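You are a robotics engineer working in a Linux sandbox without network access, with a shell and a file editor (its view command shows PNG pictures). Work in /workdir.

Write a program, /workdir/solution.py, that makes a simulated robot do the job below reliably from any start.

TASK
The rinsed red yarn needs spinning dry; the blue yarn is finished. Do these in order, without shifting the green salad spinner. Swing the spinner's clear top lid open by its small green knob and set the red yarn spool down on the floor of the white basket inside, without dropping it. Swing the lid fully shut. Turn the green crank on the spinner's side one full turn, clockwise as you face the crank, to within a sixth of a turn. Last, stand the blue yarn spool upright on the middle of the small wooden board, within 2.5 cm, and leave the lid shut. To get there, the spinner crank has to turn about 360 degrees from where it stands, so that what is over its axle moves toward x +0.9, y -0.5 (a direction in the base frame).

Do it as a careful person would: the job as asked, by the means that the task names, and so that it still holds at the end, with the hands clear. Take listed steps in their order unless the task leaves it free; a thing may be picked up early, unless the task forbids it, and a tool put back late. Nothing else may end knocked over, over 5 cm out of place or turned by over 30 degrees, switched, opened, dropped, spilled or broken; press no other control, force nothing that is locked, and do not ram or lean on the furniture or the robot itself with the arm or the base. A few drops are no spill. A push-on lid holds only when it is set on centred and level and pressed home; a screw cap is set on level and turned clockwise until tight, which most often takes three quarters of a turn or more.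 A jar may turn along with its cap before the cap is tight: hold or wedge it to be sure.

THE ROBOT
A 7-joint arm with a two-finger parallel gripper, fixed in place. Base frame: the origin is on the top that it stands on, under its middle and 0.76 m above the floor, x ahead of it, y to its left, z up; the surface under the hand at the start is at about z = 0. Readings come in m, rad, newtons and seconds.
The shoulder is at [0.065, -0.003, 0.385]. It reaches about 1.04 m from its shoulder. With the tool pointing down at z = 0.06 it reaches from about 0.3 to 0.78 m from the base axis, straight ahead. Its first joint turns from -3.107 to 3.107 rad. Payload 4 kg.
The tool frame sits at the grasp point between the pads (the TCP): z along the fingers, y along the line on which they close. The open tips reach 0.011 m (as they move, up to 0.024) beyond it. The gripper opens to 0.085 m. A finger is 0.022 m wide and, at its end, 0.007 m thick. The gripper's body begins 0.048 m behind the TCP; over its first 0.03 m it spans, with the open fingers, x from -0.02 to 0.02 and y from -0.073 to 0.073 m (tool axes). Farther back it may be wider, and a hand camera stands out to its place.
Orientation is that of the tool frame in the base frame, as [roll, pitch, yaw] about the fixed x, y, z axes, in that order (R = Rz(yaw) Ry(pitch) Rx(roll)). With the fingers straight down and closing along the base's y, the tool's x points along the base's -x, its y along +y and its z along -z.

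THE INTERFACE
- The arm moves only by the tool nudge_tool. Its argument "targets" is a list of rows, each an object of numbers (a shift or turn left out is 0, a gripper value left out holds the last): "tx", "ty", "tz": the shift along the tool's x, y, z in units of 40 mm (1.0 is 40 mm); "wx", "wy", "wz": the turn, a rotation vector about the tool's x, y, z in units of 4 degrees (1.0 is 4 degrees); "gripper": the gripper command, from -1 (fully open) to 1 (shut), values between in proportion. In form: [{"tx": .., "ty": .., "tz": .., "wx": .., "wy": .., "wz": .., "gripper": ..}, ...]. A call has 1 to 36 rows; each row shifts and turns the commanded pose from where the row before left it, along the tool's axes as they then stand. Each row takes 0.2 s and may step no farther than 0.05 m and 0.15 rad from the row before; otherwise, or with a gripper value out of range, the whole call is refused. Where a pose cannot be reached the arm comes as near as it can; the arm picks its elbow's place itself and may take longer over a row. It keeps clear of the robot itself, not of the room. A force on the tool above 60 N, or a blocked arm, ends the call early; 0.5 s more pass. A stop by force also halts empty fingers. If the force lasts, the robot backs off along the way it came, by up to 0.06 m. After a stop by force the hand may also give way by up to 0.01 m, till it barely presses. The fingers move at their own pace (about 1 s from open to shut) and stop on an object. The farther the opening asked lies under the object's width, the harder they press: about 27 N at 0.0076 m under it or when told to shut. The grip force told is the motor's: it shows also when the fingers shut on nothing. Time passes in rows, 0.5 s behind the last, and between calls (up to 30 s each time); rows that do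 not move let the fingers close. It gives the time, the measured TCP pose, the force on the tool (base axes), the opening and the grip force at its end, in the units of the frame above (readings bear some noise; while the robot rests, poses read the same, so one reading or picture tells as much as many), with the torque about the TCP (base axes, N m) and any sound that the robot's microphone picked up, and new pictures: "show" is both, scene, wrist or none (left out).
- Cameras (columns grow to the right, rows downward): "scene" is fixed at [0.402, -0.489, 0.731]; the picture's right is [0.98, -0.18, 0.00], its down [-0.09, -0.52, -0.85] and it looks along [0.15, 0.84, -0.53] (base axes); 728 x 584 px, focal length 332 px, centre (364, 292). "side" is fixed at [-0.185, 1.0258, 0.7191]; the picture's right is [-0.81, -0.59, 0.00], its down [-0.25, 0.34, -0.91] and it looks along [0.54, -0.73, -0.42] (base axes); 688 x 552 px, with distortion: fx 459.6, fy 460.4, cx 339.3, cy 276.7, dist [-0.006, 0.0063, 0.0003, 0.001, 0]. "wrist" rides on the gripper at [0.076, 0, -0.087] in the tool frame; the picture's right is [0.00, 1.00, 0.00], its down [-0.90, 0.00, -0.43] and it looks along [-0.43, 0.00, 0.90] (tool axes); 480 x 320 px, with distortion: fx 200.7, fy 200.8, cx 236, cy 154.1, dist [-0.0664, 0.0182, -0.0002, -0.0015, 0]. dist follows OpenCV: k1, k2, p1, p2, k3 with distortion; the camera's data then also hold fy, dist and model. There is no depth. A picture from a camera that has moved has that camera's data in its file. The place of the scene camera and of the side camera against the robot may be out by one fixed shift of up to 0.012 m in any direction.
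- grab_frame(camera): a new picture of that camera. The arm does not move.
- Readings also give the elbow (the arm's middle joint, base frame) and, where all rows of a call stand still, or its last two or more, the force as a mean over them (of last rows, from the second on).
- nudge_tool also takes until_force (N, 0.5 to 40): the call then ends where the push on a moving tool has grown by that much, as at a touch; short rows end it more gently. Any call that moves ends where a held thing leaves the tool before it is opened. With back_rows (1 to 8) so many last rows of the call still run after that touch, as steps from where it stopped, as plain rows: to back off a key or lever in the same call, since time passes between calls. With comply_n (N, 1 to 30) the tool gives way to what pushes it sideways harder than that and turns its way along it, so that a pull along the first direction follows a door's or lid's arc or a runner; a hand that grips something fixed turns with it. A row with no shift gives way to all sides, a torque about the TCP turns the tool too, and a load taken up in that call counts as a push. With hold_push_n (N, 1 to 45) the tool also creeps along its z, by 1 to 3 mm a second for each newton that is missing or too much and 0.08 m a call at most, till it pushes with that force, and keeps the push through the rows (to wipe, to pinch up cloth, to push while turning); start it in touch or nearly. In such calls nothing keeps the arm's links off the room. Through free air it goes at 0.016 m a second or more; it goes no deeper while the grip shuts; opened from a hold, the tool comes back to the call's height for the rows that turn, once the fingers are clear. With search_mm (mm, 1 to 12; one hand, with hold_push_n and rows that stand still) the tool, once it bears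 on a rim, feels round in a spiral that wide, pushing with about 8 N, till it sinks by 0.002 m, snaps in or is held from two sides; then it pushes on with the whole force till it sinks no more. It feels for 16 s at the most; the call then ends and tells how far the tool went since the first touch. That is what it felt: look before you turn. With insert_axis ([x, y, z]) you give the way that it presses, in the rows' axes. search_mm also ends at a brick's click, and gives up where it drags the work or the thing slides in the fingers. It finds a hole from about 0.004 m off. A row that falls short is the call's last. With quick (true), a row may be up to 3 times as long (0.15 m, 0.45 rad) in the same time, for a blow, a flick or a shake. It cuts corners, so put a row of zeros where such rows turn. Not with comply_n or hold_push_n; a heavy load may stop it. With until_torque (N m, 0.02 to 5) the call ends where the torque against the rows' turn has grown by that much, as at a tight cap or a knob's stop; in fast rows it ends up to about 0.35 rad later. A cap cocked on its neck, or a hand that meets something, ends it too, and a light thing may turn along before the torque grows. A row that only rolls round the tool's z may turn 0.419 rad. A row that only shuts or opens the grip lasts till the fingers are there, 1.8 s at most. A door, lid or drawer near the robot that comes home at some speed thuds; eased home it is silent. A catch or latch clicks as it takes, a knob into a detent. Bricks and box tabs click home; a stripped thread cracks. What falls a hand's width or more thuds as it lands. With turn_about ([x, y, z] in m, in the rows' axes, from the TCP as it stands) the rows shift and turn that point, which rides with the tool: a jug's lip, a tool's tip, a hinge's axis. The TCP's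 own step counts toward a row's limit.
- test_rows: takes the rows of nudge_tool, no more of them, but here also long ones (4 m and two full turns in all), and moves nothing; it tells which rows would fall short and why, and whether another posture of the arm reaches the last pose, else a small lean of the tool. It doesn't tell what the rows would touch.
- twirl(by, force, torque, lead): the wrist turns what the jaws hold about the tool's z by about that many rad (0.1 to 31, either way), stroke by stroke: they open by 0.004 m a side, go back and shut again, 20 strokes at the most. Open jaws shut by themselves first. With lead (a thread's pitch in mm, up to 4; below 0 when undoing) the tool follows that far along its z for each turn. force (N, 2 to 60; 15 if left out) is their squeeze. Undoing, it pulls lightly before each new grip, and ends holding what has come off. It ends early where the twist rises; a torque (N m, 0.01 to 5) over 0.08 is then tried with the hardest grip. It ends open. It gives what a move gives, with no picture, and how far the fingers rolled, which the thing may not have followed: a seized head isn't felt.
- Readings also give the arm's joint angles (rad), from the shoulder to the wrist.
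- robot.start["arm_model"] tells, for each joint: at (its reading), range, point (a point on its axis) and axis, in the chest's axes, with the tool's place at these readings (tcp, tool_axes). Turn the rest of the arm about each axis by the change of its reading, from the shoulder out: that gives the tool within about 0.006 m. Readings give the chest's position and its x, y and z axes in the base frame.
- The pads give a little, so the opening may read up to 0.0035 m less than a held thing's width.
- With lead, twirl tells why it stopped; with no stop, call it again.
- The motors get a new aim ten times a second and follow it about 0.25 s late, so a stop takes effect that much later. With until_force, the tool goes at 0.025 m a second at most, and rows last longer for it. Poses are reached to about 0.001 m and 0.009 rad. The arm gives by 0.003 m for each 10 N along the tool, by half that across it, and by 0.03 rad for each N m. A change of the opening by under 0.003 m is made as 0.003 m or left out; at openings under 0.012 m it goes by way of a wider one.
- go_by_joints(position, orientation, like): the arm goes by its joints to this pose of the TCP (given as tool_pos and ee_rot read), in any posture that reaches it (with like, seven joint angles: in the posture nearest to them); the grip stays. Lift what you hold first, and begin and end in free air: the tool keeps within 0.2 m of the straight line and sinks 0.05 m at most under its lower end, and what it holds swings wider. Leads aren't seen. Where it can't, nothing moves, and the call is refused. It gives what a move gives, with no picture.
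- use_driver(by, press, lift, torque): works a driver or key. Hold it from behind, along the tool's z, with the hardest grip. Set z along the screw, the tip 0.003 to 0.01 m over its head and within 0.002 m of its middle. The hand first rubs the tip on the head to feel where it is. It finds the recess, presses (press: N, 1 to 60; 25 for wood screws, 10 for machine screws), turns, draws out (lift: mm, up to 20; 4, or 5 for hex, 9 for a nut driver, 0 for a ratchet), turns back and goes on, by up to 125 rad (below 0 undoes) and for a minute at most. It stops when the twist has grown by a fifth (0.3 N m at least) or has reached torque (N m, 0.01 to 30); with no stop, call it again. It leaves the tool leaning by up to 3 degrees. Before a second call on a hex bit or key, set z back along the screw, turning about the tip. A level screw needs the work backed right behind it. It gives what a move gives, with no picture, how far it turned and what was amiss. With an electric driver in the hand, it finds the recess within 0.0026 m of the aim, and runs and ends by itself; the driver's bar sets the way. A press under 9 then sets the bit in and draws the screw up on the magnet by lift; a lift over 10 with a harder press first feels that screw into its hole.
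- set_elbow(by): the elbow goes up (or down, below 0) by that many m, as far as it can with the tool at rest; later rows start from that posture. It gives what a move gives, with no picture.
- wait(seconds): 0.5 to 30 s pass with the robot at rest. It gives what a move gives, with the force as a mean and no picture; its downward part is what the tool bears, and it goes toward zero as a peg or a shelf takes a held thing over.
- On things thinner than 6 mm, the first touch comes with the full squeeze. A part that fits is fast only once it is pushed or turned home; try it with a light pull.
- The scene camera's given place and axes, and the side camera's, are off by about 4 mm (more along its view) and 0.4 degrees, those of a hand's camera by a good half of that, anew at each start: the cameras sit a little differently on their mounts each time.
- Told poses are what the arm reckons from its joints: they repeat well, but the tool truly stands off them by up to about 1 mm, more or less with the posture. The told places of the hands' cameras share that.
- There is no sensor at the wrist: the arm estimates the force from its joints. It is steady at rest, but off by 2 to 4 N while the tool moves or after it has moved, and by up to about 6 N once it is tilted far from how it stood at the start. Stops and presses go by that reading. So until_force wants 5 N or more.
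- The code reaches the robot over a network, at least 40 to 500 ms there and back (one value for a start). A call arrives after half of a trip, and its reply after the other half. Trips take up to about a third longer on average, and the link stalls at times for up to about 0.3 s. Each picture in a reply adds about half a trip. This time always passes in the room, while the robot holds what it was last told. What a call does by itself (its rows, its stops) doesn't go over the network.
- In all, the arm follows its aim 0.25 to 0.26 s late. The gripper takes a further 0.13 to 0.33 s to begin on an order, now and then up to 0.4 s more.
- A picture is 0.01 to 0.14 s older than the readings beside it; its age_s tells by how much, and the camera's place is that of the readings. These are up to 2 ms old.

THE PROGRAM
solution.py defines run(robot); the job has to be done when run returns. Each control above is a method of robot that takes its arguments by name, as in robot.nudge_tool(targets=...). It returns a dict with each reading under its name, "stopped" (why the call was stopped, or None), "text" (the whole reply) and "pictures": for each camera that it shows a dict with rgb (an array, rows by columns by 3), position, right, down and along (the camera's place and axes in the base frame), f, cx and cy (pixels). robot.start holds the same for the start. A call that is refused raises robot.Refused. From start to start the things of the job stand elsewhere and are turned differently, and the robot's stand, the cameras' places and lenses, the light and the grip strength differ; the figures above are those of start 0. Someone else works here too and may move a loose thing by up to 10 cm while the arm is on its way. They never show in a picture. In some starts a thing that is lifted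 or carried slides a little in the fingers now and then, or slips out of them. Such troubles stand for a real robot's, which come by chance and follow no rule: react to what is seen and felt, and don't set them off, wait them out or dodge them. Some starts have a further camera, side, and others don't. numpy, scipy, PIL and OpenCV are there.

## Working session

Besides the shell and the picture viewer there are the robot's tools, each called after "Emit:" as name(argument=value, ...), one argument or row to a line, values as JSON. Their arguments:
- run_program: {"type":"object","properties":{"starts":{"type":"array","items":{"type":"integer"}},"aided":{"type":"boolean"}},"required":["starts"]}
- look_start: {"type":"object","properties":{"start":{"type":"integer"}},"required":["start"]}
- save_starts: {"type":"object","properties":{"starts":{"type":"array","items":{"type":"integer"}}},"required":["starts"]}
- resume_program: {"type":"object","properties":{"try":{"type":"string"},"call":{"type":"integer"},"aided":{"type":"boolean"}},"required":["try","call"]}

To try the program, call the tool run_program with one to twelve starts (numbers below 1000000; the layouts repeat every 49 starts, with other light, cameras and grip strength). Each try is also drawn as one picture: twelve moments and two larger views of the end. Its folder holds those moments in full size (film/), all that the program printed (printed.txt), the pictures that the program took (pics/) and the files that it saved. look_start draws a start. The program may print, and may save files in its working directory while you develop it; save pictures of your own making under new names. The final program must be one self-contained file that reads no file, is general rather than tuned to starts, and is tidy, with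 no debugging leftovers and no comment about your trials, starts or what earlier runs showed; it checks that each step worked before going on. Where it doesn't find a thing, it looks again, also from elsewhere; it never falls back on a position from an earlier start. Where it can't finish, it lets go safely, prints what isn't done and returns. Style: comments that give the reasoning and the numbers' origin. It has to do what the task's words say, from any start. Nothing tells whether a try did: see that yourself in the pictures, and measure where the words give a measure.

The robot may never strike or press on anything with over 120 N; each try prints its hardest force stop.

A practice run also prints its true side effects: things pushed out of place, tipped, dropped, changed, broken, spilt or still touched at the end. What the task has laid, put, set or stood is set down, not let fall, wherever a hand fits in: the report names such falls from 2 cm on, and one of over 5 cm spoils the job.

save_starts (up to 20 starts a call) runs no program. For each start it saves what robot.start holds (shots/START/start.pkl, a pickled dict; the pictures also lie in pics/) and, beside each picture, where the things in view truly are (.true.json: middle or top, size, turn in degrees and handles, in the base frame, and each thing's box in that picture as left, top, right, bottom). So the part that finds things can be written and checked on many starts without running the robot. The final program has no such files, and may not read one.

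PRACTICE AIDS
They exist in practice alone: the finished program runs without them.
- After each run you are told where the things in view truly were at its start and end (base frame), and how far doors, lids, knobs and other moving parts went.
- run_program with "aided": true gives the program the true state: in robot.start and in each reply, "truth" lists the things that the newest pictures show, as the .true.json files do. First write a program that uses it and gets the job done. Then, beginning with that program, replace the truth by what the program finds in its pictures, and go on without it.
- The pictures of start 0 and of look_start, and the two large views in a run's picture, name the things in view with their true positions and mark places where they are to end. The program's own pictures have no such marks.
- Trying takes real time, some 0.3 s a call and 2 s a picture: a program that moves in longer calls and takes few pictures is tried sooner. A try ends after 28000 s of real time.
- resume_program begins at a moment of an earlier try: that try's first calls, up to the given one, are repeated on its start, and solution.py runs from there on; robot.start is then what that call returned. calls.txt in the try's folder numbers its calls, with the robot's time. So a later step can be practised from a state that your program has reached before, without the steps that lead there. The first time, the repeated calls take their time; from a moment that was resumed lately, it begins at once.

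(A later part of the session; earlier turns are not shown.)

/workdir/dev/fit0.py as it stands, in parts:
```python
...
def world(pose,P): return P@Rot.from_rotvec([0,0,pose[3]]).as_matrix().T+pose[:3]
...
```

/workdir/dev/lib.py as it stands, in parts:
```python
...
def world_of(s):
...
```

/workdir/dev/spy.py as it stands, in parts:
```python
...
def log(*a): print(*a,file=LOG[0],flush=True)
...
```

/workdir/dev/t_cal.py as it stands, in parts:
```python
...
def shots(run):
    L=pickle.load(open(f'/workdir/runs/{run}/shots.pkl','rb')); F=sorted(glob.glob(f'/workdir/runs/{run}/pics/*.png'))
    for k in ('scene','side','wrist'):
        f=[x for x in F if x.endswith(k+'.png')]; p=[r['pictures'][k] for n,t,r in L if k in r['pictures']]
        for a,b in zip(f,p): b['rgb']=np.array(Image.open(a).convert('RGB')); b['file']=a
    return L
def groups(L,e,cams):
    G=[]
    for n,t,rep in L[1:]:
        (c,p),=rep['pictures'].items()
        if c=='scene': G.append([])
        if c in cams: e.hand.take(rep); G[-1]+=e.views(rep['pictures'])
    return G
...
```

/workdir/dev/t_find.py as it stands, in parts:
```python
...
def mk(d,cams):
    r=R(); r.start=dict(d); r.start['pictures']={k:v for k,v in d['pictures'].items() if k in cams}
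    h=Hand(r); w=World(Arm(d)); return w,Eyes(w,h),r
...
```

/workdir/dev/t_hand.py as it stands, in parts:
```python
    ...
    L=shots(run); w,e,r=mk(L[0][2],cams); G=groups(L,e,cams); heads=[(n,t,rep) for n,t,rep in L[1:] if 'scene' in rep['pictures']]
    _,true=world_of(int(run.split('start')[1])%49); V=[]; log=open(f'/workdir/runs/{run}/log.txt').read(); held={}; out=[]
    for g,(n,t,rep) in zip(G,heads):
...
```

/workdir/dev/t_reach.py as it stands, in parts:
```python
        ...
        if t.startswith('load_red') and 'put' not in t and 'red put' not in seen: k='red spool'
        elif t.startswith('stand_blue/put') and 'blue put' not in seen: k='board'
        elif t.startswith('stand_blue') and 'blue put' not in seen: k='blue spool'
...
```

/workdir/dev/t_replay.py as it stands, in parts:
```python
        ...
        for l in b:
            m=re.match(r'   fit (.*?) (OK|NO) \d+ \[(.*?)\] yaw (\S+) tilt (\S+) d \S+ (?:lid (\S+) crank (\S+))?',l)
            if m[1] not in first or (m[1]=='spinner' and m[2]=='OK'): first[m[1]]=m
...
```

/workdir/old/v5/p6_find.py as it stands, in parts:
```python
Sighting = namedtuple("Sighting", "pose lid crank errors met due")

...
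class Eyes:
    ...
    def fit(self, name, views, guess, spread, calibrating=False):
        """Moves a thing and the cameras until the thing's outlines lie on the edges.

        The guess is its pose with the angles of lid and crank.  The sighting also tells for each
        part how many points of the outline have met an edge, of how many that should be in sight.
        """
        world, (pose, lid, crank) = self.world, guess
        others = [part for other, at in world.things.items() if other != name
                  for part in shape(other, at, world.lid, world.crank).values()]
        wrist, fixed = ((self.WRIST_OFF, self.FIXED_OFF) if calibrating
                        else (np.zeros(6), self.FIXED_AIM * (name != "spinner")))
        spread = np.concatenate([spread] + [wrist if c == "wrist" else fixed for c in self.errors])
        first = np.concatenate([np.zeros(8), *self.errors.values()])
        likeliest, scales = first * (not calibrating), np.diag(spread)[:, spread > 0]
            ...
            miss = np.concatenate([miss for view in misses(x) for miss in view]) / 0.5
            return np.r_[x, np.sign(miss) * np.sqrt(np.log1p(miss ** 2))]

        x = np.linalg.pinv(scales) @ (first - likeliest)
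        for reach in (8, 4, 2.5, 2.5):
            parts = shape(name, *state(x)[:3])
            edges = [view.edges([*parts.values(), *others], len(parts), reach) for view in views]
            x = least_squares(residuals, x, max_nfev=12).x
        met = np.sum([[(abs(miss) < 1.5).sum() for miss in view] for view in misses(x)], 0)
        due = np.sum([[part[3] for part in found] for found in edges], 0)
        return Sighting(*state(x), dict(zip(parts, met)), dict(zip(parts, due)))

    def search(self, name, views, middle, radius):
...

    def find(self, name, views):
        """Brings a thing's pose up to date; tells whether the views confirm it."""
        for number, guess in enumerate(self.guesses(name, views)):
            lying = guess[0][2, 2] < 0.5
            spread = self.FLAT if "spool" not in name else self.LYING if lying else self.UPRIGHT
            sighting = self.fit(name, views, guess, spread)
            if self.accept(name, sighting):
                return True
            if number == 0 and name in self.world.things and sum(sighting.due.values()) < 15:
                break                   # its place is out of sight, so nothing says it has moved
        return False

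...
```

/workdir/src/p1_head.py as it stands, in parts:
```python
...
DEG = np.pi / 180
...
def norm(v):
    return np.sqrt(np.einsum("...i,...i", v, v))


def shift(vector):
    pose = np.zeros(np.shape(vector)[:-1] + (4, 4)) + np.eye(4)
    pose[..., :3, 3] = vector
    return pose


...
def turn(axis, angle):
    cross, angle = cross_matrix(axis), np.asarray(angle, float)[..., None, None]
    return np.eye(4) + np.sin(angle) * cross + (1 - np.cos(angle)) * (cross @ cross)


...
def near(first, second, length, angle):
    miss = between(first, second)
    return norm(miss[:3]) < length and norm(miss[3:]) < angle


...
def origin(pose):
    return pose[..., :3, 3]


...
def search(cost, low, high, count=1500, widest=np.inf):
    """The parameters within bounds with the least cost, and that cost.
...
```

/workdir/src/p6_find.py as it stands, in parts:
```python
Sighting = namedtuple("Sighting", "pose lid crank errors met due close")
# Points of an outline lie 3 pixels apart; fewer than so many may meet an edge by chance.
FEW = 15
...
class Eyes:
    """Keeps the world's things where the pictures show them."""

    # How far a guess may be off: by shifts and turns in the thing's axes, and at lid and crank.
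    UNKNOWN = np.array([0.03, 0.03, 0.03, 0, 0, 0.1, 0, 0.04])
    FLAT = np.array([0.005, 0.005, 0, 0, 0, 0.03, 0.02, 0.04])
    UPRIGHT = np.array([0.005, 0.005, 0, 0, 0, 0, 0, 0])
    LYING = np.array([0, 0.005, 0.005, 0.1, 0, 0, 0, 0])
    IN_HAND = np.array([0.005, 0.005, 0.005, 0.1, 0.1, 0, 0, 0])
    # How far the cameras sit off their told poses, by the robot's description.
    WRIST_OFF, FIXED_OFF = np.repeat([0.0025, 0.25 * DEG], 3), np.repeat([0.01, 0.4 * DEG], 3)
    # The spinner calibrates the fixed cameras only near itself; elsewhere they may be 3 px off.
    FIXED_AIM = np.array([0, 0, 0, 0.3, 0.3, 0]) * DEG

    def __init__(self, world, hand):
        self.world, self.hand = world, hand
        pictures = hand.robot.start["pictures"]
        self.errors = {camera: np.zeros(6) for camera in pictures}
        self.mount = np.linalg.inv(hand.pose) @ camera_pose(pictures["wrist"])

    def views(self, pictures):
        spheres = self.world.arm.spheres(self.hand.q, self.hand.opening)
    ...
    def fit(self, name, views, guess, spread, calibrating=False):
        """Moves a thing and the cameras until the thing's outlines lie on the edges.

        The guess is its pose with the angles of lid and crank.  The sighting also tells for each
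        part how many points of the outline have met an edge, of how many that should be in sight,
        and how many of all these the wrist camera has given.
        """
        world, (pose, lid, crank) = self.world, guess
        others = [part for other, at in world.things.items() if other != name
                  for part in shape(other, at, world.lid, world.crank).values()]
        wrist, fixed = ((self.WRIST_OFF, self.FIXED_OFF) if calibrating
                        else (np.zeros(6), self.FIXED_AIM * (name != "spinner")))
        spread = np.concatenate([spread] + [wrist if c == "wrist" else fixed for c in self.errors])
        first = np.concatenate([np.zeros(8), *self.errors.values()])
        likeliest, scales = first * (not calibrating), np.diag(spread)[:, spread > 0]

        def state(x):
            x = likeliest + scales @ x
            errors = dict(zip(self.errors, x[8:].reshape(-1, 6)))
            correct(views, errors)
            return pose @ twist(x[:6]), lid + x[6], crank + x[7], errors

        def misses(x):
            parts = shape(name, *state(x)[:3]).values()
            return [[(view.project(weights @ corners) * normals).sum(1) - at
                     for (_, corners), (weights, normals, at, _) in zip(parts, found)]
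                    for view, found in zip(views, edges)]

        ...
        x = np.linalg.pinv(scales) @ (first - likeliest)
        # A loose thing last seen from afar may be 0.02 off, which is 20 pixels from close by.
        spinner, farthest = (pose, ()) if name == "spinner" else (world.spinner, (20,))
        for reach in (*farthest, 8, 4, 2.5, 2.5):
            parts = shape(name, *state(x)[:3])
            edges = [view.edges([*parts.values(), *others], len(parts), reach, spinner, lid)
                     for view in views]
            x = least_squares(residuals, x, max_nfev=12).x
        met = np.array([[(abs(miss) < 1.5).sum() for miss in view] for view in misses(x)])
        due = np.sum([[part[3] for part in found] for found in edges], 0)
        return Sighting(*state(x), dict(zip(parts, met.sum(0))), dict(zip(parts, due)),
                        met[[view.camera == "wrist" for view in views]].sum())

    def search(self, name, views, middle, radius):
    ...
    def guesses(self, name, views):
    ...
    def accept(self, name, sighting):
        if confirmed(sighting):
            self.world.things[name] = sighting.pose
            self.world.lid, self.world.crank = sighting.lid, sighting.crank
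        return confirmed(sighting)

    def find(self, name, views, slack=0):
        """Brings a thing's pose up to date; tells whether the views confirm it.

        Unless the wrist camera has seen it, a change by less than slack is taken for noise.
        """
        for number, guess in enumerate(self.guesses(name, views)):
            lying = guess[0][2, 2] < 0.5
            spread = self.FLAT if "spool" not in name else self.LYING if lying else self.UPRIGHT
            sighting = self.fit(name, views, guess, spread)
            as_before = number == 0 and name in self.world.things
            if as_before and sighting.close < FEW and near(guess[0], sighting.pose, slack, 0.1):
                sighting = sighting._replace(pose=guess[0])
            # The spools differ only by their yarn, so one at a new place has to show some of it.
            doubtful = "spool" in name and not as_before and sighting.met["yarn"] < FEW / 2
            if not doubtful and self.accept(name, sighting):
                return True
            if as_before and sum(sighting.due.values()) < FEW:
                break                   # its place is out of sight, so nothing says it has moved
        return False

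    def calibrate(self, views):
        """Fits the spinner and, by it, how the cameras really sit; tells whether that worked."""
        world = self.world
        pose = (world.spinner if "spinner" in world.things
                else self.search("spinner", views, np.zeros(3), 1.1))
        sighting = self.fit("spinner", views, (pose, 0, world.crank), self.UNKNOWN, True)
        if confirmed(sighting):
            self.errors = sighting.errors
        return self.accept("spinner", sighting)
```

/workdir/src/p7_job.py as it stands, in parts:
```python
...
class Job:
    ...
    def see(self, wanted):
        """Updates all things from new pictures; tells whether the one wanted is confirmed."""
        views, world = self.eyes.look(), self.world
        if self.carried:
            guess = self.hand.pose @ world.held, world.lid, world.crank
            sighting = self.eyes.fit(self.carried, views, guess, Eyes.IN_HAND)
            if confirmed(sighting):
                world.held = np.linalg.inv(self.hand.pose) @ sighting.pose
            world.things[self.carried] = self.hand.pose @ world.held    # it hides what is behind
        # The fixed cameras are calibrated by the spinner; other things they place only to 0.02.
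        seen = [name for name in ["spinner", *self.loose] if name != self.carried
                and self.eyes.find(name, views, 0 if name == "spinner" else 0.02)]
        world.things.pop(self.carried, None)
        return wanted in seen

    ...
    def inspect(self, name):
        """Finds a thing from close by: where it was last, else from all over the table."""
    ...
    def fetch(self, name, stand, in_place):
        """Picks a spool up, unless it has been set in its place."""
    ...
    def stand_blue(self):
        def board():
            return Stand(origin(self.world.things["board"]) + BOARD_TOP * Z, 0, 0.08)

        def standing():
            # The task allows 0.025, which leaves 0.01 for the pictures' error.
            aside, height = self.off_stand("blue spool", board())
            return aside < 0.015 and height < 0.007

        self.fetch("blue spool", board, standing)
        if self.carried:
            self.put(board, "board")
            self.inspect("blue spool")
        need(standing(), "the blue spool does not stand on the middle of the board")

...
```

```bash
cd /workdir && for r in 023_start106039 023_start758798; do grep "fit spinner" runs/$r/log.txt | head -5 | sed 's/.*{/{/' ; grep "fit board" runs/$r/log.txt | awk '{print $4,$5,$6,$7,$8,$9,$(NF)}' | head -14; done
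python - <<'P'
import glob,re,numpy as np,pickle
for d in sorted(glob.glob('/workdir/runs/02[123]_start*')):
    L=open(d+'/log.txt').read().split('\n')
    B=[np.array(re.search(r'\[(.*?)\]',l)[1].split(),float) for l in L if l.startswith('   fit board OK')]
    print(d.split('/')[-1],'last vs one before %.1f  first vs last %.1f survey vs last %.1f'%tuple(1000*np.linalg.norm(B[i]-B[-1]) for i in (-2,0,1)))
P
```

```text
{'scene': array([-4.1,  6.1, 13.2,  0.2, -0.2,  0.5]), 'wrist': array([ 0.6,  0.2, -1.2,  0. ,  0.1, -0.1]), 'side': array([3.4, 4.4, 4.7, 0.3, 0.2, 0.1])}
{'scene': array([-3.4,  7.4, 13.5,  0.3, -0.2,  0.4]), 'wrist': array([ 0.7, -0.1, -2.3, -0.1,  0.1, -0.3]), 'side': array([3.3, 5.9, 4.3, 0.4, 0.3, 0. ])}
{'scene': array([-3.4,  8.6, 14.4,  0.3,  0.1,  0.8]), 'wrist': array([ 4.7, -2.2, -4.2,  0.4, -0.5, -0. ]), 'side': array([-0.6,  8.4,  3.6,  0.4,  0.7,  0.2])}
{'scene': array([-4.3, 11.2, 13.9,  0.4,  0. ,  0.7]), 'wrist': array([ 2.9, -1.3, -3.2,  0.3, -0.3,  0.3]), 'side': array([-1.9, 10.7,  4.4,  0.5,  0.6,  0.1])}
{'scene': array([-4.3, 11.7, 14.9,  0.4,  0. ,  0.7]), 'wrist': array([ 2.5, -4.3, -1.9, -0. , -0.3,  0.3]), 'side': array([-1.3, 11.4,  4.5,  0.5,  0.6,  0.1])}
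3 [0.6739 0.4401 0.0008] yaw 179.2 196/196
15 [ 0.6794 0.4355 -0.0009] yaw 830/831
3 [ 0.6788 0.4323 -0.0009] yaw 151/151
3 [ 0.6783 0.4452 -0.0009] yaw 181/188
3 [ 0.6708 0.4356 -0.0009] yaw 195/196
3 [ 0.6775 0.4316 -0.0009] yaw 151/151
3 [ 0.6777 0.4316 -0.0009] yaw 151/151
3 [ 0.6773 0.4316 -0.0009] yaw 151/151
3 [ 0.677 0.4457 -0.0009] yaw 185/190
3 [ 0.6793 0.4351 -0.0009] yaw 151/151
3 [ 0.6795 0.4348 -0.0009] yaw 151/151
3 [ 0.6793 0.435 -0.0009] yaw 151/151
3 [ 0.6794 0.435 -0.0009] yaw 151/151
3 [ 0.6793 0.4351 -0.0009] yaw 151/151
{'scene': array([-9.7, 14.3, 19.6,  0.4,  0.5, -0. ]), 'wrist': array([ 0.3,  0.2, -2.2, -0. ,  0.2, -0.1]), 'side': array([ 2. ,  8.7,  0.5, -0.2, -0.1,  0.1])}
{'scene': array([-10. ,  14.1,  16.9,   0.4,   0.6,  -0. ]), 'wrist': array([ 3.3,  0.2, -2.5, -0. ,  0.2, -0.2]), 'side': array([ 4.4,  6.9,  0.7, -0.2, -0.1,  0.1])}
{'scene': array([-13. ,  14.6,  18.2,   0.4,   0.8,   0.1]), 'wrist': array([ 2.5, -1.3, -2.8, -0.2,  0.1, -0.1]), 'side': array([ 1.8,  7.9,  0.7, -0.2, -0. ,  0.2])}
{'scene': array([-14.7,  14.3,  18.2,   0.4,   1. ,   0.2]), 'wrist': array([ 1.8, -0.3, -2.2, -0. ,  0.2,  0. ]), 'side': array([ 0.6,  7.7,  0.7, -0.2,  0.1,  0.2])}
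{'scene': array([-14.9,  13.9,  18.8,   0.4,   1. ,   0.2]), 'wrist': array([ 1.6,  1. , -1.2,  0.3,  0.3, -0. ]), 'side': array([-0.1,  7.8,  1. , -0.2,  0.1,  0.2])}
3 [ 0.8238 0.0747 -0.0016] yaw 159/186
15 [ 0.8141 0.0757 -0.0006] yaw 649/798
3 [ 0.8137 0.0739 -0.0006] yaw 120/146
3 [ 0.8134 0.074 -0.0006] yaw 120/146
3 [ 0.8238 0.0781 -0.0006] yaw 174/203
3 [ 0.8253 0.0783 -0.0006] yaw 158/198
3 [ 0.8161 0.0739 -0.0006] yaw 123/158
3 [ 0.8137 0.0749 -0.0006] yaw 128/168
3 [ 0.8137 0.0754 -0.0006] yaw 118/146
3 [ 0.8138 0.0742 -0.0006] yaw 121/146
3 [ 0.8151 0.0753 -0.0006] yaw 152/187
3 [ 0.8139 0.0752 -0.0006] yaw 136/188
3 [ 0.8145 0.0655 -0.0006] yaw 131/184
3 [ 0.813 0.0734 -0.0006] yaw 120/148
021_start266341 last vs one before 0.9  first vs last 4.6 survey vs last 9.4
021_start267352 last vs one before 0.9  first vs last 17.4 survey vs last 1.6
021_start291725 last vs one before 1.1  first vs last 8.1 survey vs last 2.5
021_start316158 last vs one before 0.6  first vs last 2.1 survey vs last 4.6
021_start319417 last vs one before 5.5  first vs last 14.0 survey vs last 11.8
021_start328848 last vs one before 1.2  first vs last 7.7 survey vs last 2.8
021_start34 last vs one before 1.5  first vs last 4.0 survey vs last 6.4
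021_start464539 last vs one before 0.9  first vs last 2.7 survey vs last 1.5
021_start479780 last vs one before 0.9  first vs last 5.8 survey vs last 10.1
021_start503635 last vs one before 0.7  first vs last 8.9 survey vs last 1.4
021_start615369 last vs one before 5.2  first vs last 11.3 survey vs last 4.1
021_start865860 last vs one before 1.1  first vs last 22.5 survey vs last 3.8
022_start104649 last vs one before 2.3  first vs last 9.2 survey vs last 3.7
022_start233981 last vs one before 0.4  first vs last 3.7 survey vs last 2.2
022_start266534 last vs one before 2.1  first vs last 3.8 survey vs last 5.6
022_start34657 last vs one before 1.2  first vs last 6.5 survey vs last 3.2
022_start423605 last vs one before 1.1  first vs last 3.4 survey vs last 1.2
022_start483900 last vs one before 1.4  first vs last 7.0 survey vs last 2.9
022_start532893 last vs one before 1.7  first vs last 8.6 survey vs last 1.4
022_start5470 last vs one before 2.2  first vs last 3.9 survey vs last 2.7
022_start579966 last vs one before 3.0  first vs last 9.8 survey vs last 2.8
022_start666208 last vs one before 0.9  first vs last 8.4 survey vs last 1.1
022_start941155 last vs one before 0.4  first vs last 3.3 survey vs last 4.6
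022_start968404 last vs one before 0.2  first vs last 9.1 survey vs last 4.5
023_start106039 last vs one before 3.7  first vs last 10.5 survey vs last 16.3
023_start282850 last vs one before 1.4  first vs last 7.1 survey vs last 17.1
023_start296724 last vs one before 1.4  first vs last 4.9 survey vs last 12.6
023_start491490 last vs one before 1.0  first vs last 11.2 survey vs last 3.3
023_start497698 last vs one before 1.4  first vs last 9.6 survey vs last 13.0
023_start507076 last vs one before 1.4  first vs last 8.8 survey vs last 13.4
023_start542588 last vs one before 1.9  first vs last 4.1 survey vs last 3.0
023_start570637 last vs one before 1.3  first vs last 3.3 survey vs last 2.5
023_start758798 last vs one before 11.8  first vs last 2.3 survey vs last 10.4
023_start771953 last vs one before 4.9  first vs last 6.8 survey vs last 3.4
023_start772682 last vs one before 2.6  first vs last 10.9 survey vs last 4.2
023_start956985 last vs one before 1.3  first vs last 6.1 survey vs last 1.2
```

```bash
cd /workdir && cp src/*.py old/v6/ && cat dev/t_cal.py | head -30; sed -n 1,25p dev/t_find.py; ls runs/023_start758798
```

```text
from t_find import *
import pickle
from PIL import Image
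def shots(run):
    L=pickle.load(open(f'/workdir/runs/{run}/shots.pkl','rb')); F=sorted(glob.glob(f'/workdir/runs/{run}/pics/*.png'))
    for k in ('scene','side','wrist'):
        f=[x for x in F if x.endswith(k+'.png')]; p=[r['pictures'][k] for n,t,r in L if k in r['pictures']]
        for a,b in zip(f,p): b['rgb']=np.array(Image.open(a).convert('RGB')); b['file']=a
    return L
def groups(L,e,cams):
    G=[]
    for n,t,rep in L[1:]:
        (c,p),=rep['pictures'].items()
        if c=='scene': G.append([])
        if c in cams: e.hand.take(rep); G[-1]+=e.views(rep['pictures'])
    return G
U=np.r_[[1000]*3,[1/DEG]*3]
if __name__=='__main__':
  for s in map(int,sys.argv[1:]):
    L=shots(f'014_start{s}'); _,true=world_of(s)
    for cams in (['scene','wrist','side'],['scene','wrist']):
        w,e,r=mk(L[0][2],cams); G=groups(L,e,cams); V=G[0]; e.calibrate(V); out=[(between(true.spinner,w.spinner)*U)[[0,1,2,5]].round(1)]
        for g in G[1:]:
            V=V+g; t0=time.time()
            t=e.fit('spinner',e.corrected(V),(w.spinner,0,w.crank),Eyes.UNKNOWN,list(e.errors)); ok=e.accept('spinner',t)
            out.append((between(true.spinner,t.pose)*U)[[0,1,2,5]].round(1))
        print(s,len(cams),'%.1fs'%(time.time()-t0),*out,fmt(t),(e.errors['wrist']*U).round(1),flush=True)
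from lib import *
class R: pass
def mk(d,cams):
    r=R(); r.start=dict(d); r.start['pictures']={k:v for k,v in d['pictures'].items() if k in cams}
    h=Hand(r); w=World(Arm(d)); return w,Eyes(w,h),r
def fmt(r): return ' '.join('%s %d/%d'%(k[:2],r.met[k],r.due[k]) for k in r.met if k!='wall')
last=[None]; _fit=Eyes.fit
def fit(*a,**k): last[0]=_fit(*a,**k); return last[0]
Eyes.fit=fit
if __name__=='__main__':
  cams=sys.argv[1].split(',')
  for s in map(int,sys.argv[2:]):
    d,true=world_of(s); w,e,r=mk(d,cams); V=e.views(r.start['pictures']); out=[]; t0=time.time()
    for n in ('spinner','board','red spool','blue spool'):
        ok=e.calibrate(V) if n=='spinner' else e.find(n,V)
        b=between(true.things[n],last[0].pose)
        ya=(b[5]/DEG+90)%180-90 if n=='board' else b[5]/DEG if n=='spinner' else np.arccos(min(1,last[0].pose[2,2]))/DEG
        bad=norm(b[:3])>.035 or abs(ya)>8
        out.append('%s%s %2.0fmm %2.0f° %s'%({(1,1):'!!!FALSE ',(1,0):'',(0,1):'(lost) ',(0,0):'(MISSED) '}[int(ok),int(bad)],n[:3],1000*norm(b[:3]),ya,fmt(last[0]) if bad or not ok else ''))
        if 'spinner' not in w.things: break
    print(s,'%.0fs'%(time.time()-t0),' | '.join(out),flush=True)
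calls.txt
film
film.png
log.txt
pics
printed.txt
shots.pkl
solution.py
```

```bash
cd /workdir && python - <<'P'
f='src/p6_find.py'; s=open(f).read()
def rep(a,b):
    global s
    assert s.count(a)==1,(s.count(a),a); s=s.replace(a,b)
rep('Sighting = namedtuple("Sighting", "pose lid crank errors met due close")','Sighting = namedtuple("Sighting", "pose lid crank errors met due")')
rep("""    FLAT = np.array([0.005, 0.005, 0, 0, 0, 0.03, 0.02, 0.04])
    UPRIGHT = np.array([0.005, 0.005, 0, 0, 0, 0, 0, 0])
    LYING = np.array([0, 0.005, 0.005, 0.1, 0, 0, 0, 0])
""","""    SPINNER = np.array([0.005, 0.005, 0, 0, 0, 0.03, 0.02, 0.04])
    BOARD = np.array([0.02, 0.02, 0, 0, 0, 0.1, 0, 0])
    UPRIGHT = np.array([0.02, 0.02, 0, 0, 0, 0, 0, 0])
    LYING = np.array([0, 0.02, 0.02, 0.1, 0, 0, 0, 0])
""")
rep("""    # The spinner calibrates the fixed cameras only near itself; elsewhere they may be 3 px off.
""","""    # The spinner calibrates the fixed cameras only near itself; elsewhere they may be 3 px off.
    # So each loose thing has its own correction of their aim, which the wrist camera sets right.
""")
rep("""        self.errors = {camera: np.zeros(6) for camera in pictures}
""","""        self.errors = {camera: np.zeros(6) for camera in pictures}
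        self.errors_at = {}
""")
rep("""        part how many points of the outline have met an edge, of how many that should be in sight,
        and how many of all these the wrist camera has given.
""","""        part how many points of the outline have met an edge, of how many that should be in sight.
""")
rep("first = np.concatenate([np.zeros(8), *self.errors.values()])","first = np.concatenate([np.zeros(8), *self.errors_at.get(name, self.errors).values()])")
rep("""        met = np.array([[(abs(miss) < 1.5).sum() for miss in view] for view in misses(x)])
""","""        met = np.sum([[(abs(miss) < 1.5).sum() for miss in view] for view in misses(x)], 0)
""")
rep("""        return Sighting(*state(x), dict(zip(parts, met.sum(0))), dict(zip(parts, due)),
                        met[[view.camera == "wrist" for view in views]].sum())
""","""        return Sighting(*state(x), dict(zip(parts, met)), dict(zip(parts, due)))
""")
rep("""            self.world.things[name] = sighting.pose
""","""            self.world.things[name], self.errors_at[name] = sighting.pose, sighting.errors
""")
rep('''    def find(self, name, views, slack=0):
        """Brings a thing's pose up to date; tells whether the views confirm it.

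        Unless the wrist camera has seen it, a change by less than slack is taken for noise.
        """
        for number, guess in enumerate(self.guesses(name, views)):
            lying = guess[0][2, 2] < 0.5
            spread = self.FLAT if "spool" not in name else self.LYING if lying else self.UPRIGHT
''','''    def find(self, name, views):
        """Brings a thing's pose up to date; tells whether the views confirm it."""
        for number, guess in enumerate(self.guesses(name, views)):
            spool = self.LYING if guess[0][2, 2] < 0.5 else self.UPRIGHT
            spread = {"spinner": self.SPINNER, "board": self.BOARD}.get(name, spool)
''')
rep("""            if as_before and sighting.close < FEW and near(guess[0], sighting.pose, slack, 0.1):
                sighting = sighting._replace(pose=guess[0])
""","")
rep("""            self.errors = sighting.errors
""","""            self.errors, self.errors_at = sighting.errors, {}
""")
open(f,'w').write(s)
f='src/p7_job.py'; s=open(f).read()
rep("""        # The fixed cameras are calibrated by the spinner; other things they place only to 0.02.
        seen = [name for name in ["spinner", *self.loose] if name != self.carried
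                and self.eyes.find(name, views, 0 if name == "spinner" else 0.02)]
""","""        seen = [name for name in ["spinner", *self.loose]
                if name != self.carried and self.eyes.find(name, views)]
""")
rep("""        self.fetch("blue spool", board, standing)
""","""        # Once the spool hangs over the board, it hides most of it from the wrist camera.
        self.inspect("board")
        self.fetch("blue spool", board, standing)
""")
open(f,'w').write(s)
P
cat > dev/t_seq.py <<'P'
# sequential replay: follows board and blue spool through the recorded picture groups
import sys,re,os
import t_cal; from t_cal import *
import lib
old=sys.argv[1].startswith('old')
if old:
    g={}
    for f in sorted(glob.glob('/workdir/old/v6/p*.py')): exec(compile(open(f).read(),f,'exec'),g)
    import t_find; t_find.Eyes=g['Eyes']
cams=['scene','wrist']+([] if 'two' in sys.argv[1] else ['side'])
for run in sys.argv[2:]:
    L=shots(run); w,e,r=mk(L[0][2],cams); G=groups(L,e,cams); heads=[(n,t,rep) for n,t,rep in L[1:] if 'scene' in rep['pictures']]
    _,true=world_of(int(run.split('start')[1])%49)
    blocks=[[]]
    for l in open(f'/workdir/runs/{run}/log.txt'):
        if l.startswith('   fit'): blocks[-1].append(l)
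        elif l[0].isdigit(): blocks.append([int(l.split()[0])])
    blocks=[b for b in blocks if len(b)>1]
    V=[]; out={'board':[],'blue spool':[]}; jump={'board':0,'blue spool':0}; blue=True
    for gr,(n,t,rep) in zip(G,heads):
        if t=='survey' and len(V)<5*len(cams):
            V+=gr; e.calibrate(V)
            if len(V) in (len(cams),5*len(cams)):
                for k in ('board','red spool','blue spool'): e.find(k,V)
            continue
        b=[x for x in blocks if isinstance(x[0],int) and x[0]<n][-1][1:]
        first={}
        for l in b:
            m=re.match(r'   fit (.*?) (OK|NO) \d+ \[(.*?)\] yaw (\S+) tilt (\S+) d \S+ (?:lid (\S+) crank (\S+))?',l)
            if m[2]=='OK' and m[1] not in first: first[m[1]]=m
        if 'stand_blue/put' in t: blue=False
        for k,m in first.items():
            if k in ('spinner','red spool') or (k=='blue spool' and not blue): w.things[k]=shift(np.array(m[3].split(),float))@turn(Z,float(m[4])*DEG)@turn(Y,float(m[5])*DEG*(float(m[5])>45))
        if 'spinner' in first: w.lid,w.crank=float(first['spinner'][6])*DEG,float(first['spinner'][7])*DEG
        for k in out:
            if k=='blue spool' and not blue: continue
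            before=origin(w.things.get(k,np.eye(4))).copy()
            ok=e.find(k,gr,0.02) if old else e.find(k,gr)
            if k in w.things:
                d=1000*norm((origin(w.things[k])-origin(true.things[k]))[:2]); j=norm(origin(w.things[k])-before)>.015; jump[k]+=j
                out[k].append('%s%.0f%s'%('' if ok else '?',d,'!' if j else '')+('P' if 'stand_blue/put' in t else ''))
    print(run,'\n   board',*out['board'],'\n   blue ',*out['blue spool'],flush=True)
P
cd dev; R="023_start106039 023_start758798 023_start282850 023_start296724 023_start497698 023_start507076 021_start319417 021_start615369 021_start479780 021_start266341"
(OMP_NUM_THREADS=1 OPENBLAS_NUM_THREADS=1 python t_seq.py old $R > /tmp/old.txt 2>&1 & OMP_NUM_THREADS=1 OPENBLAS_NUM_THREADS=1 python t_seq.py new $R > /tmp/new.txt 2>&1; wait); echo OLD; cat /tmp/old.txt; echo NEW; cat /tmp/new.txt
```

```text
OLD
023_start106039 
   board 20 19 12 12 12 12 18 18 18 18 18 18 18 18 18 18 18 19P 3! 4 2 2P 4 
   blue  7 7 8 6 6 6 6 6 6 6 6 6 6 ?6 6 2 2
023_start758798 
   board 12 12 2 1 1 1 1 1 11 12 12 12 12 12 11 11 11 13P 2 
   blue  2 2 2 4 4 2 2 2 2 2 2 2 2 2 2 1 1
023_start282850 
   board 18 18 0! 2 2 2 2 2 2 2 2 2 2 2 2 2 1 1P 1 
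   blue  3 3 4 4 2 3 3 3 3 3 3 3 3 3 3 2 1
023_start296724 
   board 13 7 2 2 2 2 7 7 7 7 7 7 7 7 7 7 7 2P 1 
   blue  2 4 4 4 2 3 5 5 5 5 5 2 4 4 1 1 2
023_start497698 
   board 14 14 3 5 5 5 5 5 5 10 10 9 9 10 9 9 4 3 1P 3 
   blue  2 2 2 2 2 2 2 2 6 6 2 2 2 4 2 4 2 1
023_start507076 
   board 11 11 4 4 4 4 4 4 4 4 4 4 4 4 4 3 3 3P 3 
   blue  3 3 4 6 6 6 6 6 3 3 3 4 4 2 2 1 3
021_start319417 
   board 8 6 6 3 3 3 3 3 3 3 3 3 3 3 3 1 1 1P 6 
   blue  4 4 4 4 4 4 4 4 4 4 4 4 4 4 4 1 0
021_start615369 
   board 4 4 2 1 1 1 1 1 3 3 2 2 2 2 4 4 8 1P 5 
   blue  4 4 4 4 4 4 4 4 4 4 4 4 4 4 4 3 1
021_start479780 
   board 12 12 3 2 2 2 2 2 3 3 3 3 3 3 5 2 3 2P 2 
   blue  3 3 3 3 3 3 3 2 2 2 2 2 2 2 2 2 2
021_start266341 
   board 7 7 7 7 7 7 7 7 7 7 7 7 6 9 9 9 9 2P 2 
   blue  2 2 2 2 4 5 5 6 6 6 6 6 4 4 4 3 1
NEW
023_start106039 
   board 23 24 18 22 23 23 24 26 27 26 26 25 25 25 25 25 25 24P 3! 4 2 2P 4 
   blue  7 13 8 6 9 13 18 6 10 13 17 21 23 ?23 28 2! 2
023_start758798 
   board 15 22 2! 1 12 14 16 23 14 13 23 31 36 38 38 40 41 41P 35 
   blue  15 4 6 4 9 2 6 11 12 16 18 23 28 32 35 2! 1
023_start282850 
   board 21 21 8 2 14 20 21 23 24 25 24 24 23 25 25 24 22 19P 1! 
   blue  3 3 4 14! 2 3 9 3 9 13 15 17 19 20 20 2! 1
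023_start296724 
   board 16 7 2 2 6 11 7 5 10 13 17 20 24 26 29 31 33 26P 1! 
   blue  2 3 13 21 2! 3 5 17 23 25 28 23 10! 16 13 2 2
023_start497698 
   board 16 17 18 5! 11 14 16 17 16 16 15 11 16 15 11 10 4 3 1P 3 
   blue  10 17 24 31 36 40 42 44 40 39 42 6! 14 7 3 4 2 1
023_start507076 
   board 16 15 4! 4 11 13 13 13 13 13 14 13 13 13 13 3! 3 3P 3 
   blue  7 13 4! 6 11 20 28 33 38 40 40 40 41 39 39 35 3!
021_start319417 
   board 15 6 14 3 12 16 18 19 20 21 21 20 21 22 22 20 21 1!P 6 
   blue  4 4 4 7 9 3 4 6 7 9 9 11 12 12 13 1 0
021_start615369 
   board 5 3 2 1 2 4 3 6 3 3 2 2 2 4 3 4 8 1P 5 
   blue  3 7 12 25 17 20 22 26 27 29 32 33 34 35 36 34 1!
021_start479780 
   board 13 13 3 2 11 13 13 2 6 3 3 3 3 11 7 2 3 2P 2 
   blue  3 8 11 15 19 23 26 31 34 37 39 41 42 43 44 ?44 ?44
021_start266341 
   board 9 9 9 8 8 8 8 8 7 10 10 12 7 12 12 12 11 2P 2 
   blue  10 20 26 30 4! 5 10 6 9 19 27 31 3! 11 19 3! 1
```

```bash
cd /workdir && cp old/v6/p*.py src/ && grep -c "glare" src/p5_eyes.py && grep -c fallen src/p7_job.py && python - <<'P'
f='src/p6_find.py'; s=open(f).read()
def rep(a,b):
    global s
    assert s.count(a)==1,(s.count(a),a); s=s.replace(a,b)
rep("""        self.errors = {camera: np.zeros(6) for camera in pictures}
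""","""        self.errors = {camera: np.zeros(6) for camera in pictures}
        self.errors_at = {}     # the same at each thing, as found when the wrist camera last saw it
""")
rep("first = np.concatenate([np.zeros(8), *self.errors.values()])","first = np.concatenate([np.zeros(8), *self.errors_at.get(name, self.errors).values()])")
rep("""            self.world.lid, self.world.crank = sighting.lid, sighting.crank
""","""            self.world.lid, self.world.crank = sighting.lid, sighting.crank
            if sighting.close >= FEW:
                self.errors_at[name] = sighting.errors
""")
rep("""            self.errors = sighting.errors
""","""            self.errors, self.errors_at = sighting.errors, {}
""")
open(f,'w').write(s)
f='src/p7_job.py'; s=open(f).read()
rep("""        self.fetch("blue spool", board, standing)
""","""        # Once the spool hangs over the board, it hides most of it from the wrist camera.
        self.inspect("board")
        self.fetch("blue spool", board, standing)
""")
open(f,'w').write(s)
P
cd dev; sed -i 's/ok=e.find(k,gr,0.02) if old else e.find(k,gr)/ok=e.find(k,gr,0.02)/' t_seq.py
R1="023_start106039 023_start758798 023_start282850 023_start296724 023_start497698"; R2="023_start507076 021_start319417 021_start615369 021_start479780 021_start266341"
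export OMP_NUM_THREADS=1 OPENBLAS_NUM_THREADS=1
(python t_seq.py new $R1 > /tmp/new1.txt 2>&1 & python t_seq.py new $R2 > /tmp/new2.txt 2>&1; wait); echo NEW; cat /tmp/new1.txt /tmp/new2.txt
```

```text
2
7
NEW
023_start106039 
   board 20 23 18 18 18 18 21 21 21 21 21 21 21 21 21 21 21 22P 3! 4 2 2P 4 
   blue  7 7 8 6 6 6 6 5 5 5 5 5 5 ?5 5 2 2
023_start758798 
   board 12 12 2 1 1 1 1 1 10 13 13 13 13 13 12 12 12 1P 2 
   blue  2 2 2 4 4 2 2 2 2 2 2 2 2 2 2 1 1
023_start282850 
   board 18 18 8 2 2 2 2 2 2 2 2 2 2 2 2 2 1 1P 1 
   blue  3 3 4 4 2 3 3 3 3 3 3 3 3 3 3 2 1
023_start296724 
   board 13 7 2 2 2 2 7 7 7 7 7 7 7 7 7 7 7 2P 1 
   blue  2 4 4 4 2 3 5 5 5 5 5 3 6 10 9 2 2
023_start497698 
   board 14 14 3 5 5 5 5 5 5 5 5 8 8 8 10 10 4 3 1P 3 
   blue  2 2 2 2 2 2 2 2 5 6 3 2 2 3 2 4 2 1
023_start507076 
   board 11 11 4 4 4 4 4 4 4 4 4 4 9 9 9 3 3 3P 3 
   blue  3 3 4 5 5 5 5 5 4 5 5 2 3 2 2 1 3
021_start319417 
   board 8 6 6 3 3 3 3 3 3 3 3 3 3 3 3 1 1 1P 6 
   blue  4 4 4 4 4 4 4 4 4 4 4 4 4 4 4 1 0
021_start615369 
   board 4 4 2 1 1 1 1 1 3 3 2 2 2 2 3 3 8 1P 5 
   blue  4 4 4 4 4 4 4 4 4 4 4 4 4 4 4 3 1
021_start479780 
   board 12 12 3 2 2 2 2 2 3 3 3 3 3 3 5 2 3 2P 2 
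   blue  2 2 2 2 2 2 2 2 2 2 2 2 2 2 2 2 2
021_start266341 
   board 7 7 7 7 7 7 7 7 7 7 7 7 7 11 11 11 11 2P 2 
   blue  2 2 2 2 4 6 6 6 6 6 6 6 4 4 4 3 1
```

```bash
cd /workdir/dev && sed 's/^            if k in w.things:$/            if k=="board": s=last[0]; print(n,t,"close",s.close,fmt(s),(1000*(origin(s.pose)-origin(true.things[k]))[:2]).round(0),[((v-e.errors[c])[3:5]\/DEG).round(2) for c,v in s.errors.items() if c!="wrist"])\n            if k in w.things:/' t_seq.py > t_seq2.py && python t_seq2.py new 023_start758798 023_start106039 | cut -c1-200
```

```text
34 swing_lid/swing/approach/see close 0 bo 121/146 [-12.  -7.] [array([0.33, 0.12]), array([ 0.34, -0.58])]
42 swing_lid/check/see close 0 bo 120/146 [-12.  -7.] [array([0.32, 0.13]), array([ 0.35, -0.58])]
48 load_red/fetch/inspect/close_by/see close 56 bo 173/203 [-2.  0.] [array([ 0.02, -0.47]), array([-0.1 , -0.12])]
55 load_red/fetch/pick/approach/see close 52 bo 159/198 [-1.  0.] [array([-0.01, -0.57]), array([-0.16, -0.11])]
65 load_red/put/approach/see close 6 bo 126/158 [-8. -5.] [array([ 0.23, -0.14]), array([ 0.11, -0.47])]
72 load_red/check/see close 8 bo 128/168 [-12.  -3.] [array([0.14, 0.03]), array([ 0.3 , -0.29])]
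79 swing_lid/swing/approach/see close 0 bo 119/146 [-12.  -3.] [array([0.16, 0.03]), array([ 0.29, -0.32])]
87 swing_lid/check/see close 0 bo 121/146 [-11.  -4.] [array([0.19, 0.04]), array([ 0.29, -0.38])]
93 turn_crank/swing/approach/see close 31 bo 152/186 [-10.  -3.] [array([ 0.12, -0.06]), array([ 0.21, -0.27])]
105 turn_crank/swing/approach/see close 17 bo 137/187 [-12.  -4.] [array([0.19, 0.07]), array([ 0.32, -0.36])]
116 turn_crank/swing/approach/see close 7 bo 139/181 [-11. -18.] [array([0.79, 0.2 ]), array([ 0.32, -1.35])]
128 turn_crank/swing/approach/see close 0 bo 121/147 [-13.  -9.] [array([0.41, 0.17]), array([ 0.37, -0.73])]
139 turn_crank/swing/approach/see close 0 bo 121/146 [-13.  -9.] [array([0.4 , 0.17]), array([ 0.37, -0.69])]
150 turn_crank/swing/approach/see close 0 bo 121/146 [-13.  -9.] [array([0.41, 0.17]), array([ 0.38, -0.73])]
158 turn_crank/check/see close 35 bo 154/192 [-12.  -3.] [array([0.13, 0.05]), array([ 0.31, -0.27])]
165 stand_blue/fetch/inspect/close_by/see close 0 bo 121/146 [-13.  -7.] [array([0.33, 0.15]), array([ 0.36, -0.6 ])]
170 stand_blue/fetch/pick/approach/see close 0 bo 121/146 [-13.  -8.] [array([0.34, 0.16]), array([ 0.37, -0.62])]
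178 stand_blue/put/approach/see close 50 bo 150/187 [0. 1.] [array([-0.03, -0.61]), array([-0.34, -0.05])]
186 stand_blue/inspect/close_by/see close 62 bo 171/192 [-1. -1.] [array([-0.29, -0.53]), array([-0.25, -0.21])]
023_start758798 
   board 12 12 2 1 1 1 1 1 10 13 13 13 13 13 12 12 12 1P 2 
   blue  2 2 2 4 4 2 2 2 2 2 2 2 2 2 2 1 1
32 swing_lid/swing/approach/see close 0 bo 151/151 [22. -6.] [array([ 0.61, -0.85]), array([ 0.39, -0.3 ])]
40 swing_lid/check/see close 30 bo 181/182 [22.  5.] [array([-0.01, -1.22]), array([ 0.18, -0.76])]
50 load_red/fetch/inspect/close_by/see close 32 bo 183/197 [18. -4.] [array([ 0.4 , -0.67]), array([ 0.27, -0.25])]
57 load_red/fetch/pick/approach/see close 0 bo 151/151 [21. -6.] [array([ 0.6, -0.8]), array([ 0.38, -0.28])]
66 load_red/put/approach/see close 0 bo 151/151 [21. -6.] [array([ 0.61, -0.81]), array([ 0.38, -0.28])]
73 load_red/check/see close 0 bo 151/151 [21. -6.] [array([ 0.6, -0.8]), array([ 0.38, -0.28])]
83 swing_lid/swing/approach/see close 31 bo 182/188 [20.  6.] [array([-0.1 , -1.12]), array([ 0.12, -0.72])]
91 swing_lid/check/see close 0 bo 151/151 [25.  3.] [array([ 0.21, -1.29]), array([ 0.29, -0.73])]
101 turn_crank/swing/approach/see close 0 bo 151/151 [25.  3.] [array([ 0.24, -1.3 ]), array([ 0.3 , -0.73])]
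111 turn_crank/swing/approach/see close 0 bo 151/151 [25.  3.] [array([ 0.23, -1.29]), array([ 0.29, -0.73])]
121 turn_crank/swing/approach/see close 0 bo 151/151 [25.  3.] [array([ 0.23, -1.3 ]), array([ 0.29, -0.73])]
131 turn_crank/swing/approach/see close 0 bo 151/151 [25.  3.] [array([ 0.21, -1.29]), array([ 0.28, -0.73])]
141 turn_crank/swing/approach/see close 0 bo 151/151 [25.  3.] [array([ 0.22, -1.29]), array([ 0.29, -0.74])]
152 turn_crank/swing/approach/see close 0 bo 151/151 [25.  3.] [array([ 0.23, -1.3 ]), array([ 0.29, -0.74])]
160 turn_crank/check/see close 0 bo 151/151 [25.  3.] [array([ 0.2, -1.3]), array([ 0.28, -0.74])]
165 stand_blue/fetch/inspect/close_by/see close 0 bo 151/151 [25.  3.] [array([ 0.21, -1.29]), array([ 0.29, -0.74])]
170 stand_blue/fetch/pick/approach/see close 11 bo 162/169 [24.  1.] [array([ 0.33, -1.19]), array([ 0.32, -0.63])]
177 stand_blue/put/approach/see close 30 bo 159/184 [22.  1.] [array([ 0.22, -1.09]), array([ 0.27, -0.61])]
186 stand_blue/inspect/close_by/see close 68 bo 187/196 [ 3. -0.] [array([-0.36,  0.2 ]), array([-0.17,  0.02])]
190 stand_blue/fetch/inspect/close_by/see close 69 bo 188/197 [ 4. -0.] [array([-0.34,  0.2 ]), array([-0.17,  0.01])]
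195 stand_blue/fetch/pick/approach/see close 75 bo 193/203 [1. 2.] [array([-0.55,  0.29]), array([-0.28, -0.  ])]
202 stand_blue/put/approach/see close 51 bo 172/185 [1. 2.] [array([-0.6 ,  0.33]), array([-0.3 ,  0.02])]
211 stand_blue/inspect/close_by/see close 68 bo 184/193 [ 4. -0.] [array([-0.34,  0.2 ]), array([-0.17,  0.02])]
023_start106039 
   board 20 23 18 18 18 18 21 21 21 21 21 21 21 21 21 21 21 22P 3! 4 2 2P 4 
   blue  7 7 8 6 6 6 6 6 6 6 6 6 6 ?6 6 2 2
```

```bash
cd /workdir/dev && python - <<'P'
s=open('t_seq.py').read()
s=s.replace("cams=['scene'","import t_find\nt_find.Eyes.FIXED_AIM=np.array([0,0,0,1,1,0])*DEG*float(os.environ.get('AIM',.3))\ncams=['scene'",1)
open('t_seq.py','w').write(s)
P
R="023_start106039 023_start758798 023_start282850 023_start296724 023_start497698 023_start507076 021_start319417 021_start615369 021_start479780 021_start266341"
export OMP_NUM_THREADS=1 OPENBLAS_NUM_THREADS=1 AIM=0.1
(python t_seq.py old $R > /tmp/old.txt 2>&1 & python t_seq.py new $R > /tmp/new.txt 2>&1; wait); echo NOMEM; cat /tmp/old.txt; echo MEM; cat /tmp/new.txt
```

```text
NOMEM
023_start106039 
   board 17 13 11 11 11 11 12 12 12 12 12 12 12 12 12 12 12 3P 3 4 2 2P 4 
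   blue  7 7 8 6 6 6 6 6 6 6 6 6 6 ?6 6 2 2
023_start758798 
   board 12 12 3 1 1 1 1 1 10 11 11 11 11 11 10 10 10 11P 2 
   blue  1 4 4 4 4 1 1 1 1 1 1 1 1 1 1 2 2
023_start282850 
   board 4 4 1 2 2 2 2 2 2 2 2 2 2 2 2 2 1 1P 1 
   blue  2 2 3 3 2 3 3 1 1 1 1 1 1 1 1 2 1
023_start296724 
   board 9 3 2 2 2 2 7 7 7 7 7 7 7 7 7 7 7 2P 1 
   blue  2 3 3 3 2 3 5 5 5 5 5 2 2 3 2 1 2
023_start497698 
   board 9 9 3 2 2 2 2 2 2 5 5 6 6 5 5 6 4 3 1P 2 
   blue  3 3 3 3 3 3 3 3 4 4 3 3 3 5 3 4 2 1
023_start507076 
   board 9 9 4 4 4 4 4 4 4 4 4 4 7 7 7 3 3 3P 3 
   blue  2 2 4 3 3 3 3 3 2 2 2 2 2 2 1 1 3
021_start319417 
   board 7 6 6 2 2 2 2 2 2 2 2 2 2 2 2 1 1 1P 6 
   blue  4 4 4 4 4 4 4 4 4 4 4 4 4 4 4 1 0
021_start615369 
   board 2 2 2 1 1 1 1 1 3 4 2 2 2 2 4 4 3 1P 5 
   blue  4 4 4 4 4 4 4 4 4 4 4 4 4 4 4 2 1
021_start479780 
   board 9 9 4 2 2 2 2 2 4 3 4 3 3 3 5 2 3 2P 2 
   blue  3 3 3 3 3 3 3 2 2 2 2 2 2 2 2 2 2
021_start266341 
   board 6 6 6 6 6 6 6 6 6 6 6 6 5 5 5 5 5 2P 2 
   blue  1 1 1 1 3 5 5 5 5 5 5 5 3 3 3 3 1
MEM
023_start106039 
   board 17 18 17 17 17 17 17 17 17 17 17 17 17 17 17 17 17 19P 19 20 20 21P 21 
   blue  7 7 8 6 6 6 6 6 6 6 6 6 6 ?6 6 2 2
023_start758798 
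   board 12 12 12 12 12 12 12 12 12 13 13 13 13 13 12 12 12 13P 2 
   blue  1 4 4 4 4 2 2 2 2 2 2 2 2 2 2 1 1
023_start282850 
   board 4 4 0 2 2 2 2 2 2 2 2 2 2 2 2 2 1 1P 1 
   blue  3 3 2 2 2 3 3 3 3 3 3 3 3 3 3 2 1
023_start296724 
   board 9 7 2 2 2 2 6 6 6 6 6 6 6 6 6 6 6 2P 1 
   blue  2 3 3 3 2 3 5 5 5 5 5 1 2 4 3 1 2
023_start497698 
   board 9 9 9 9 9 9 9 9 9 10 10 10 10 11 11 10 4 3 1P 2 
   blue  3 3 3 3 3 3 3 3 3 3 2 2 2 4 2 4 2 1
023_start507076 
   board 9 9 4 4 4 4 4 4 4 4 4 4 3 3 3 3 3 3P 3 
   blue  2 2 4 5 5 5 5 5 3 4 4 4 3 3 3 1 3
021_start319417 
   board 7 6 6 3 3 3 3 3 3 3 3 3 3 3 3 1 1 1P 6 
   blue  4 4 4 4 4 4 4 4 4 4 4 4 4 4 4 1 0
021_start615369 
   board 2 2 2 1 1 1 1 1 3 3 2 2 2 2 3 3 8 1P 5 
   blue  4 4 4 4 4 4 4 4 4 4 4 4 4 4 4 3 1
021_start479780 
   board 9 9 9 3 3 3 3 2 3 3 3 3 3 3 4 2 3 2P 2 
   blue  2 2 2 2 2 2 2 2 2 2 2 2 2 2 2 2 2
021_start266341 
   board 6 6 6 6 6 6 6 6 6 6 6 6 7 8 8 8 8 2P 2 
   blue  1 1 1 1 4 5 5 6 6 6 6 6 5 5 5 4 1
```

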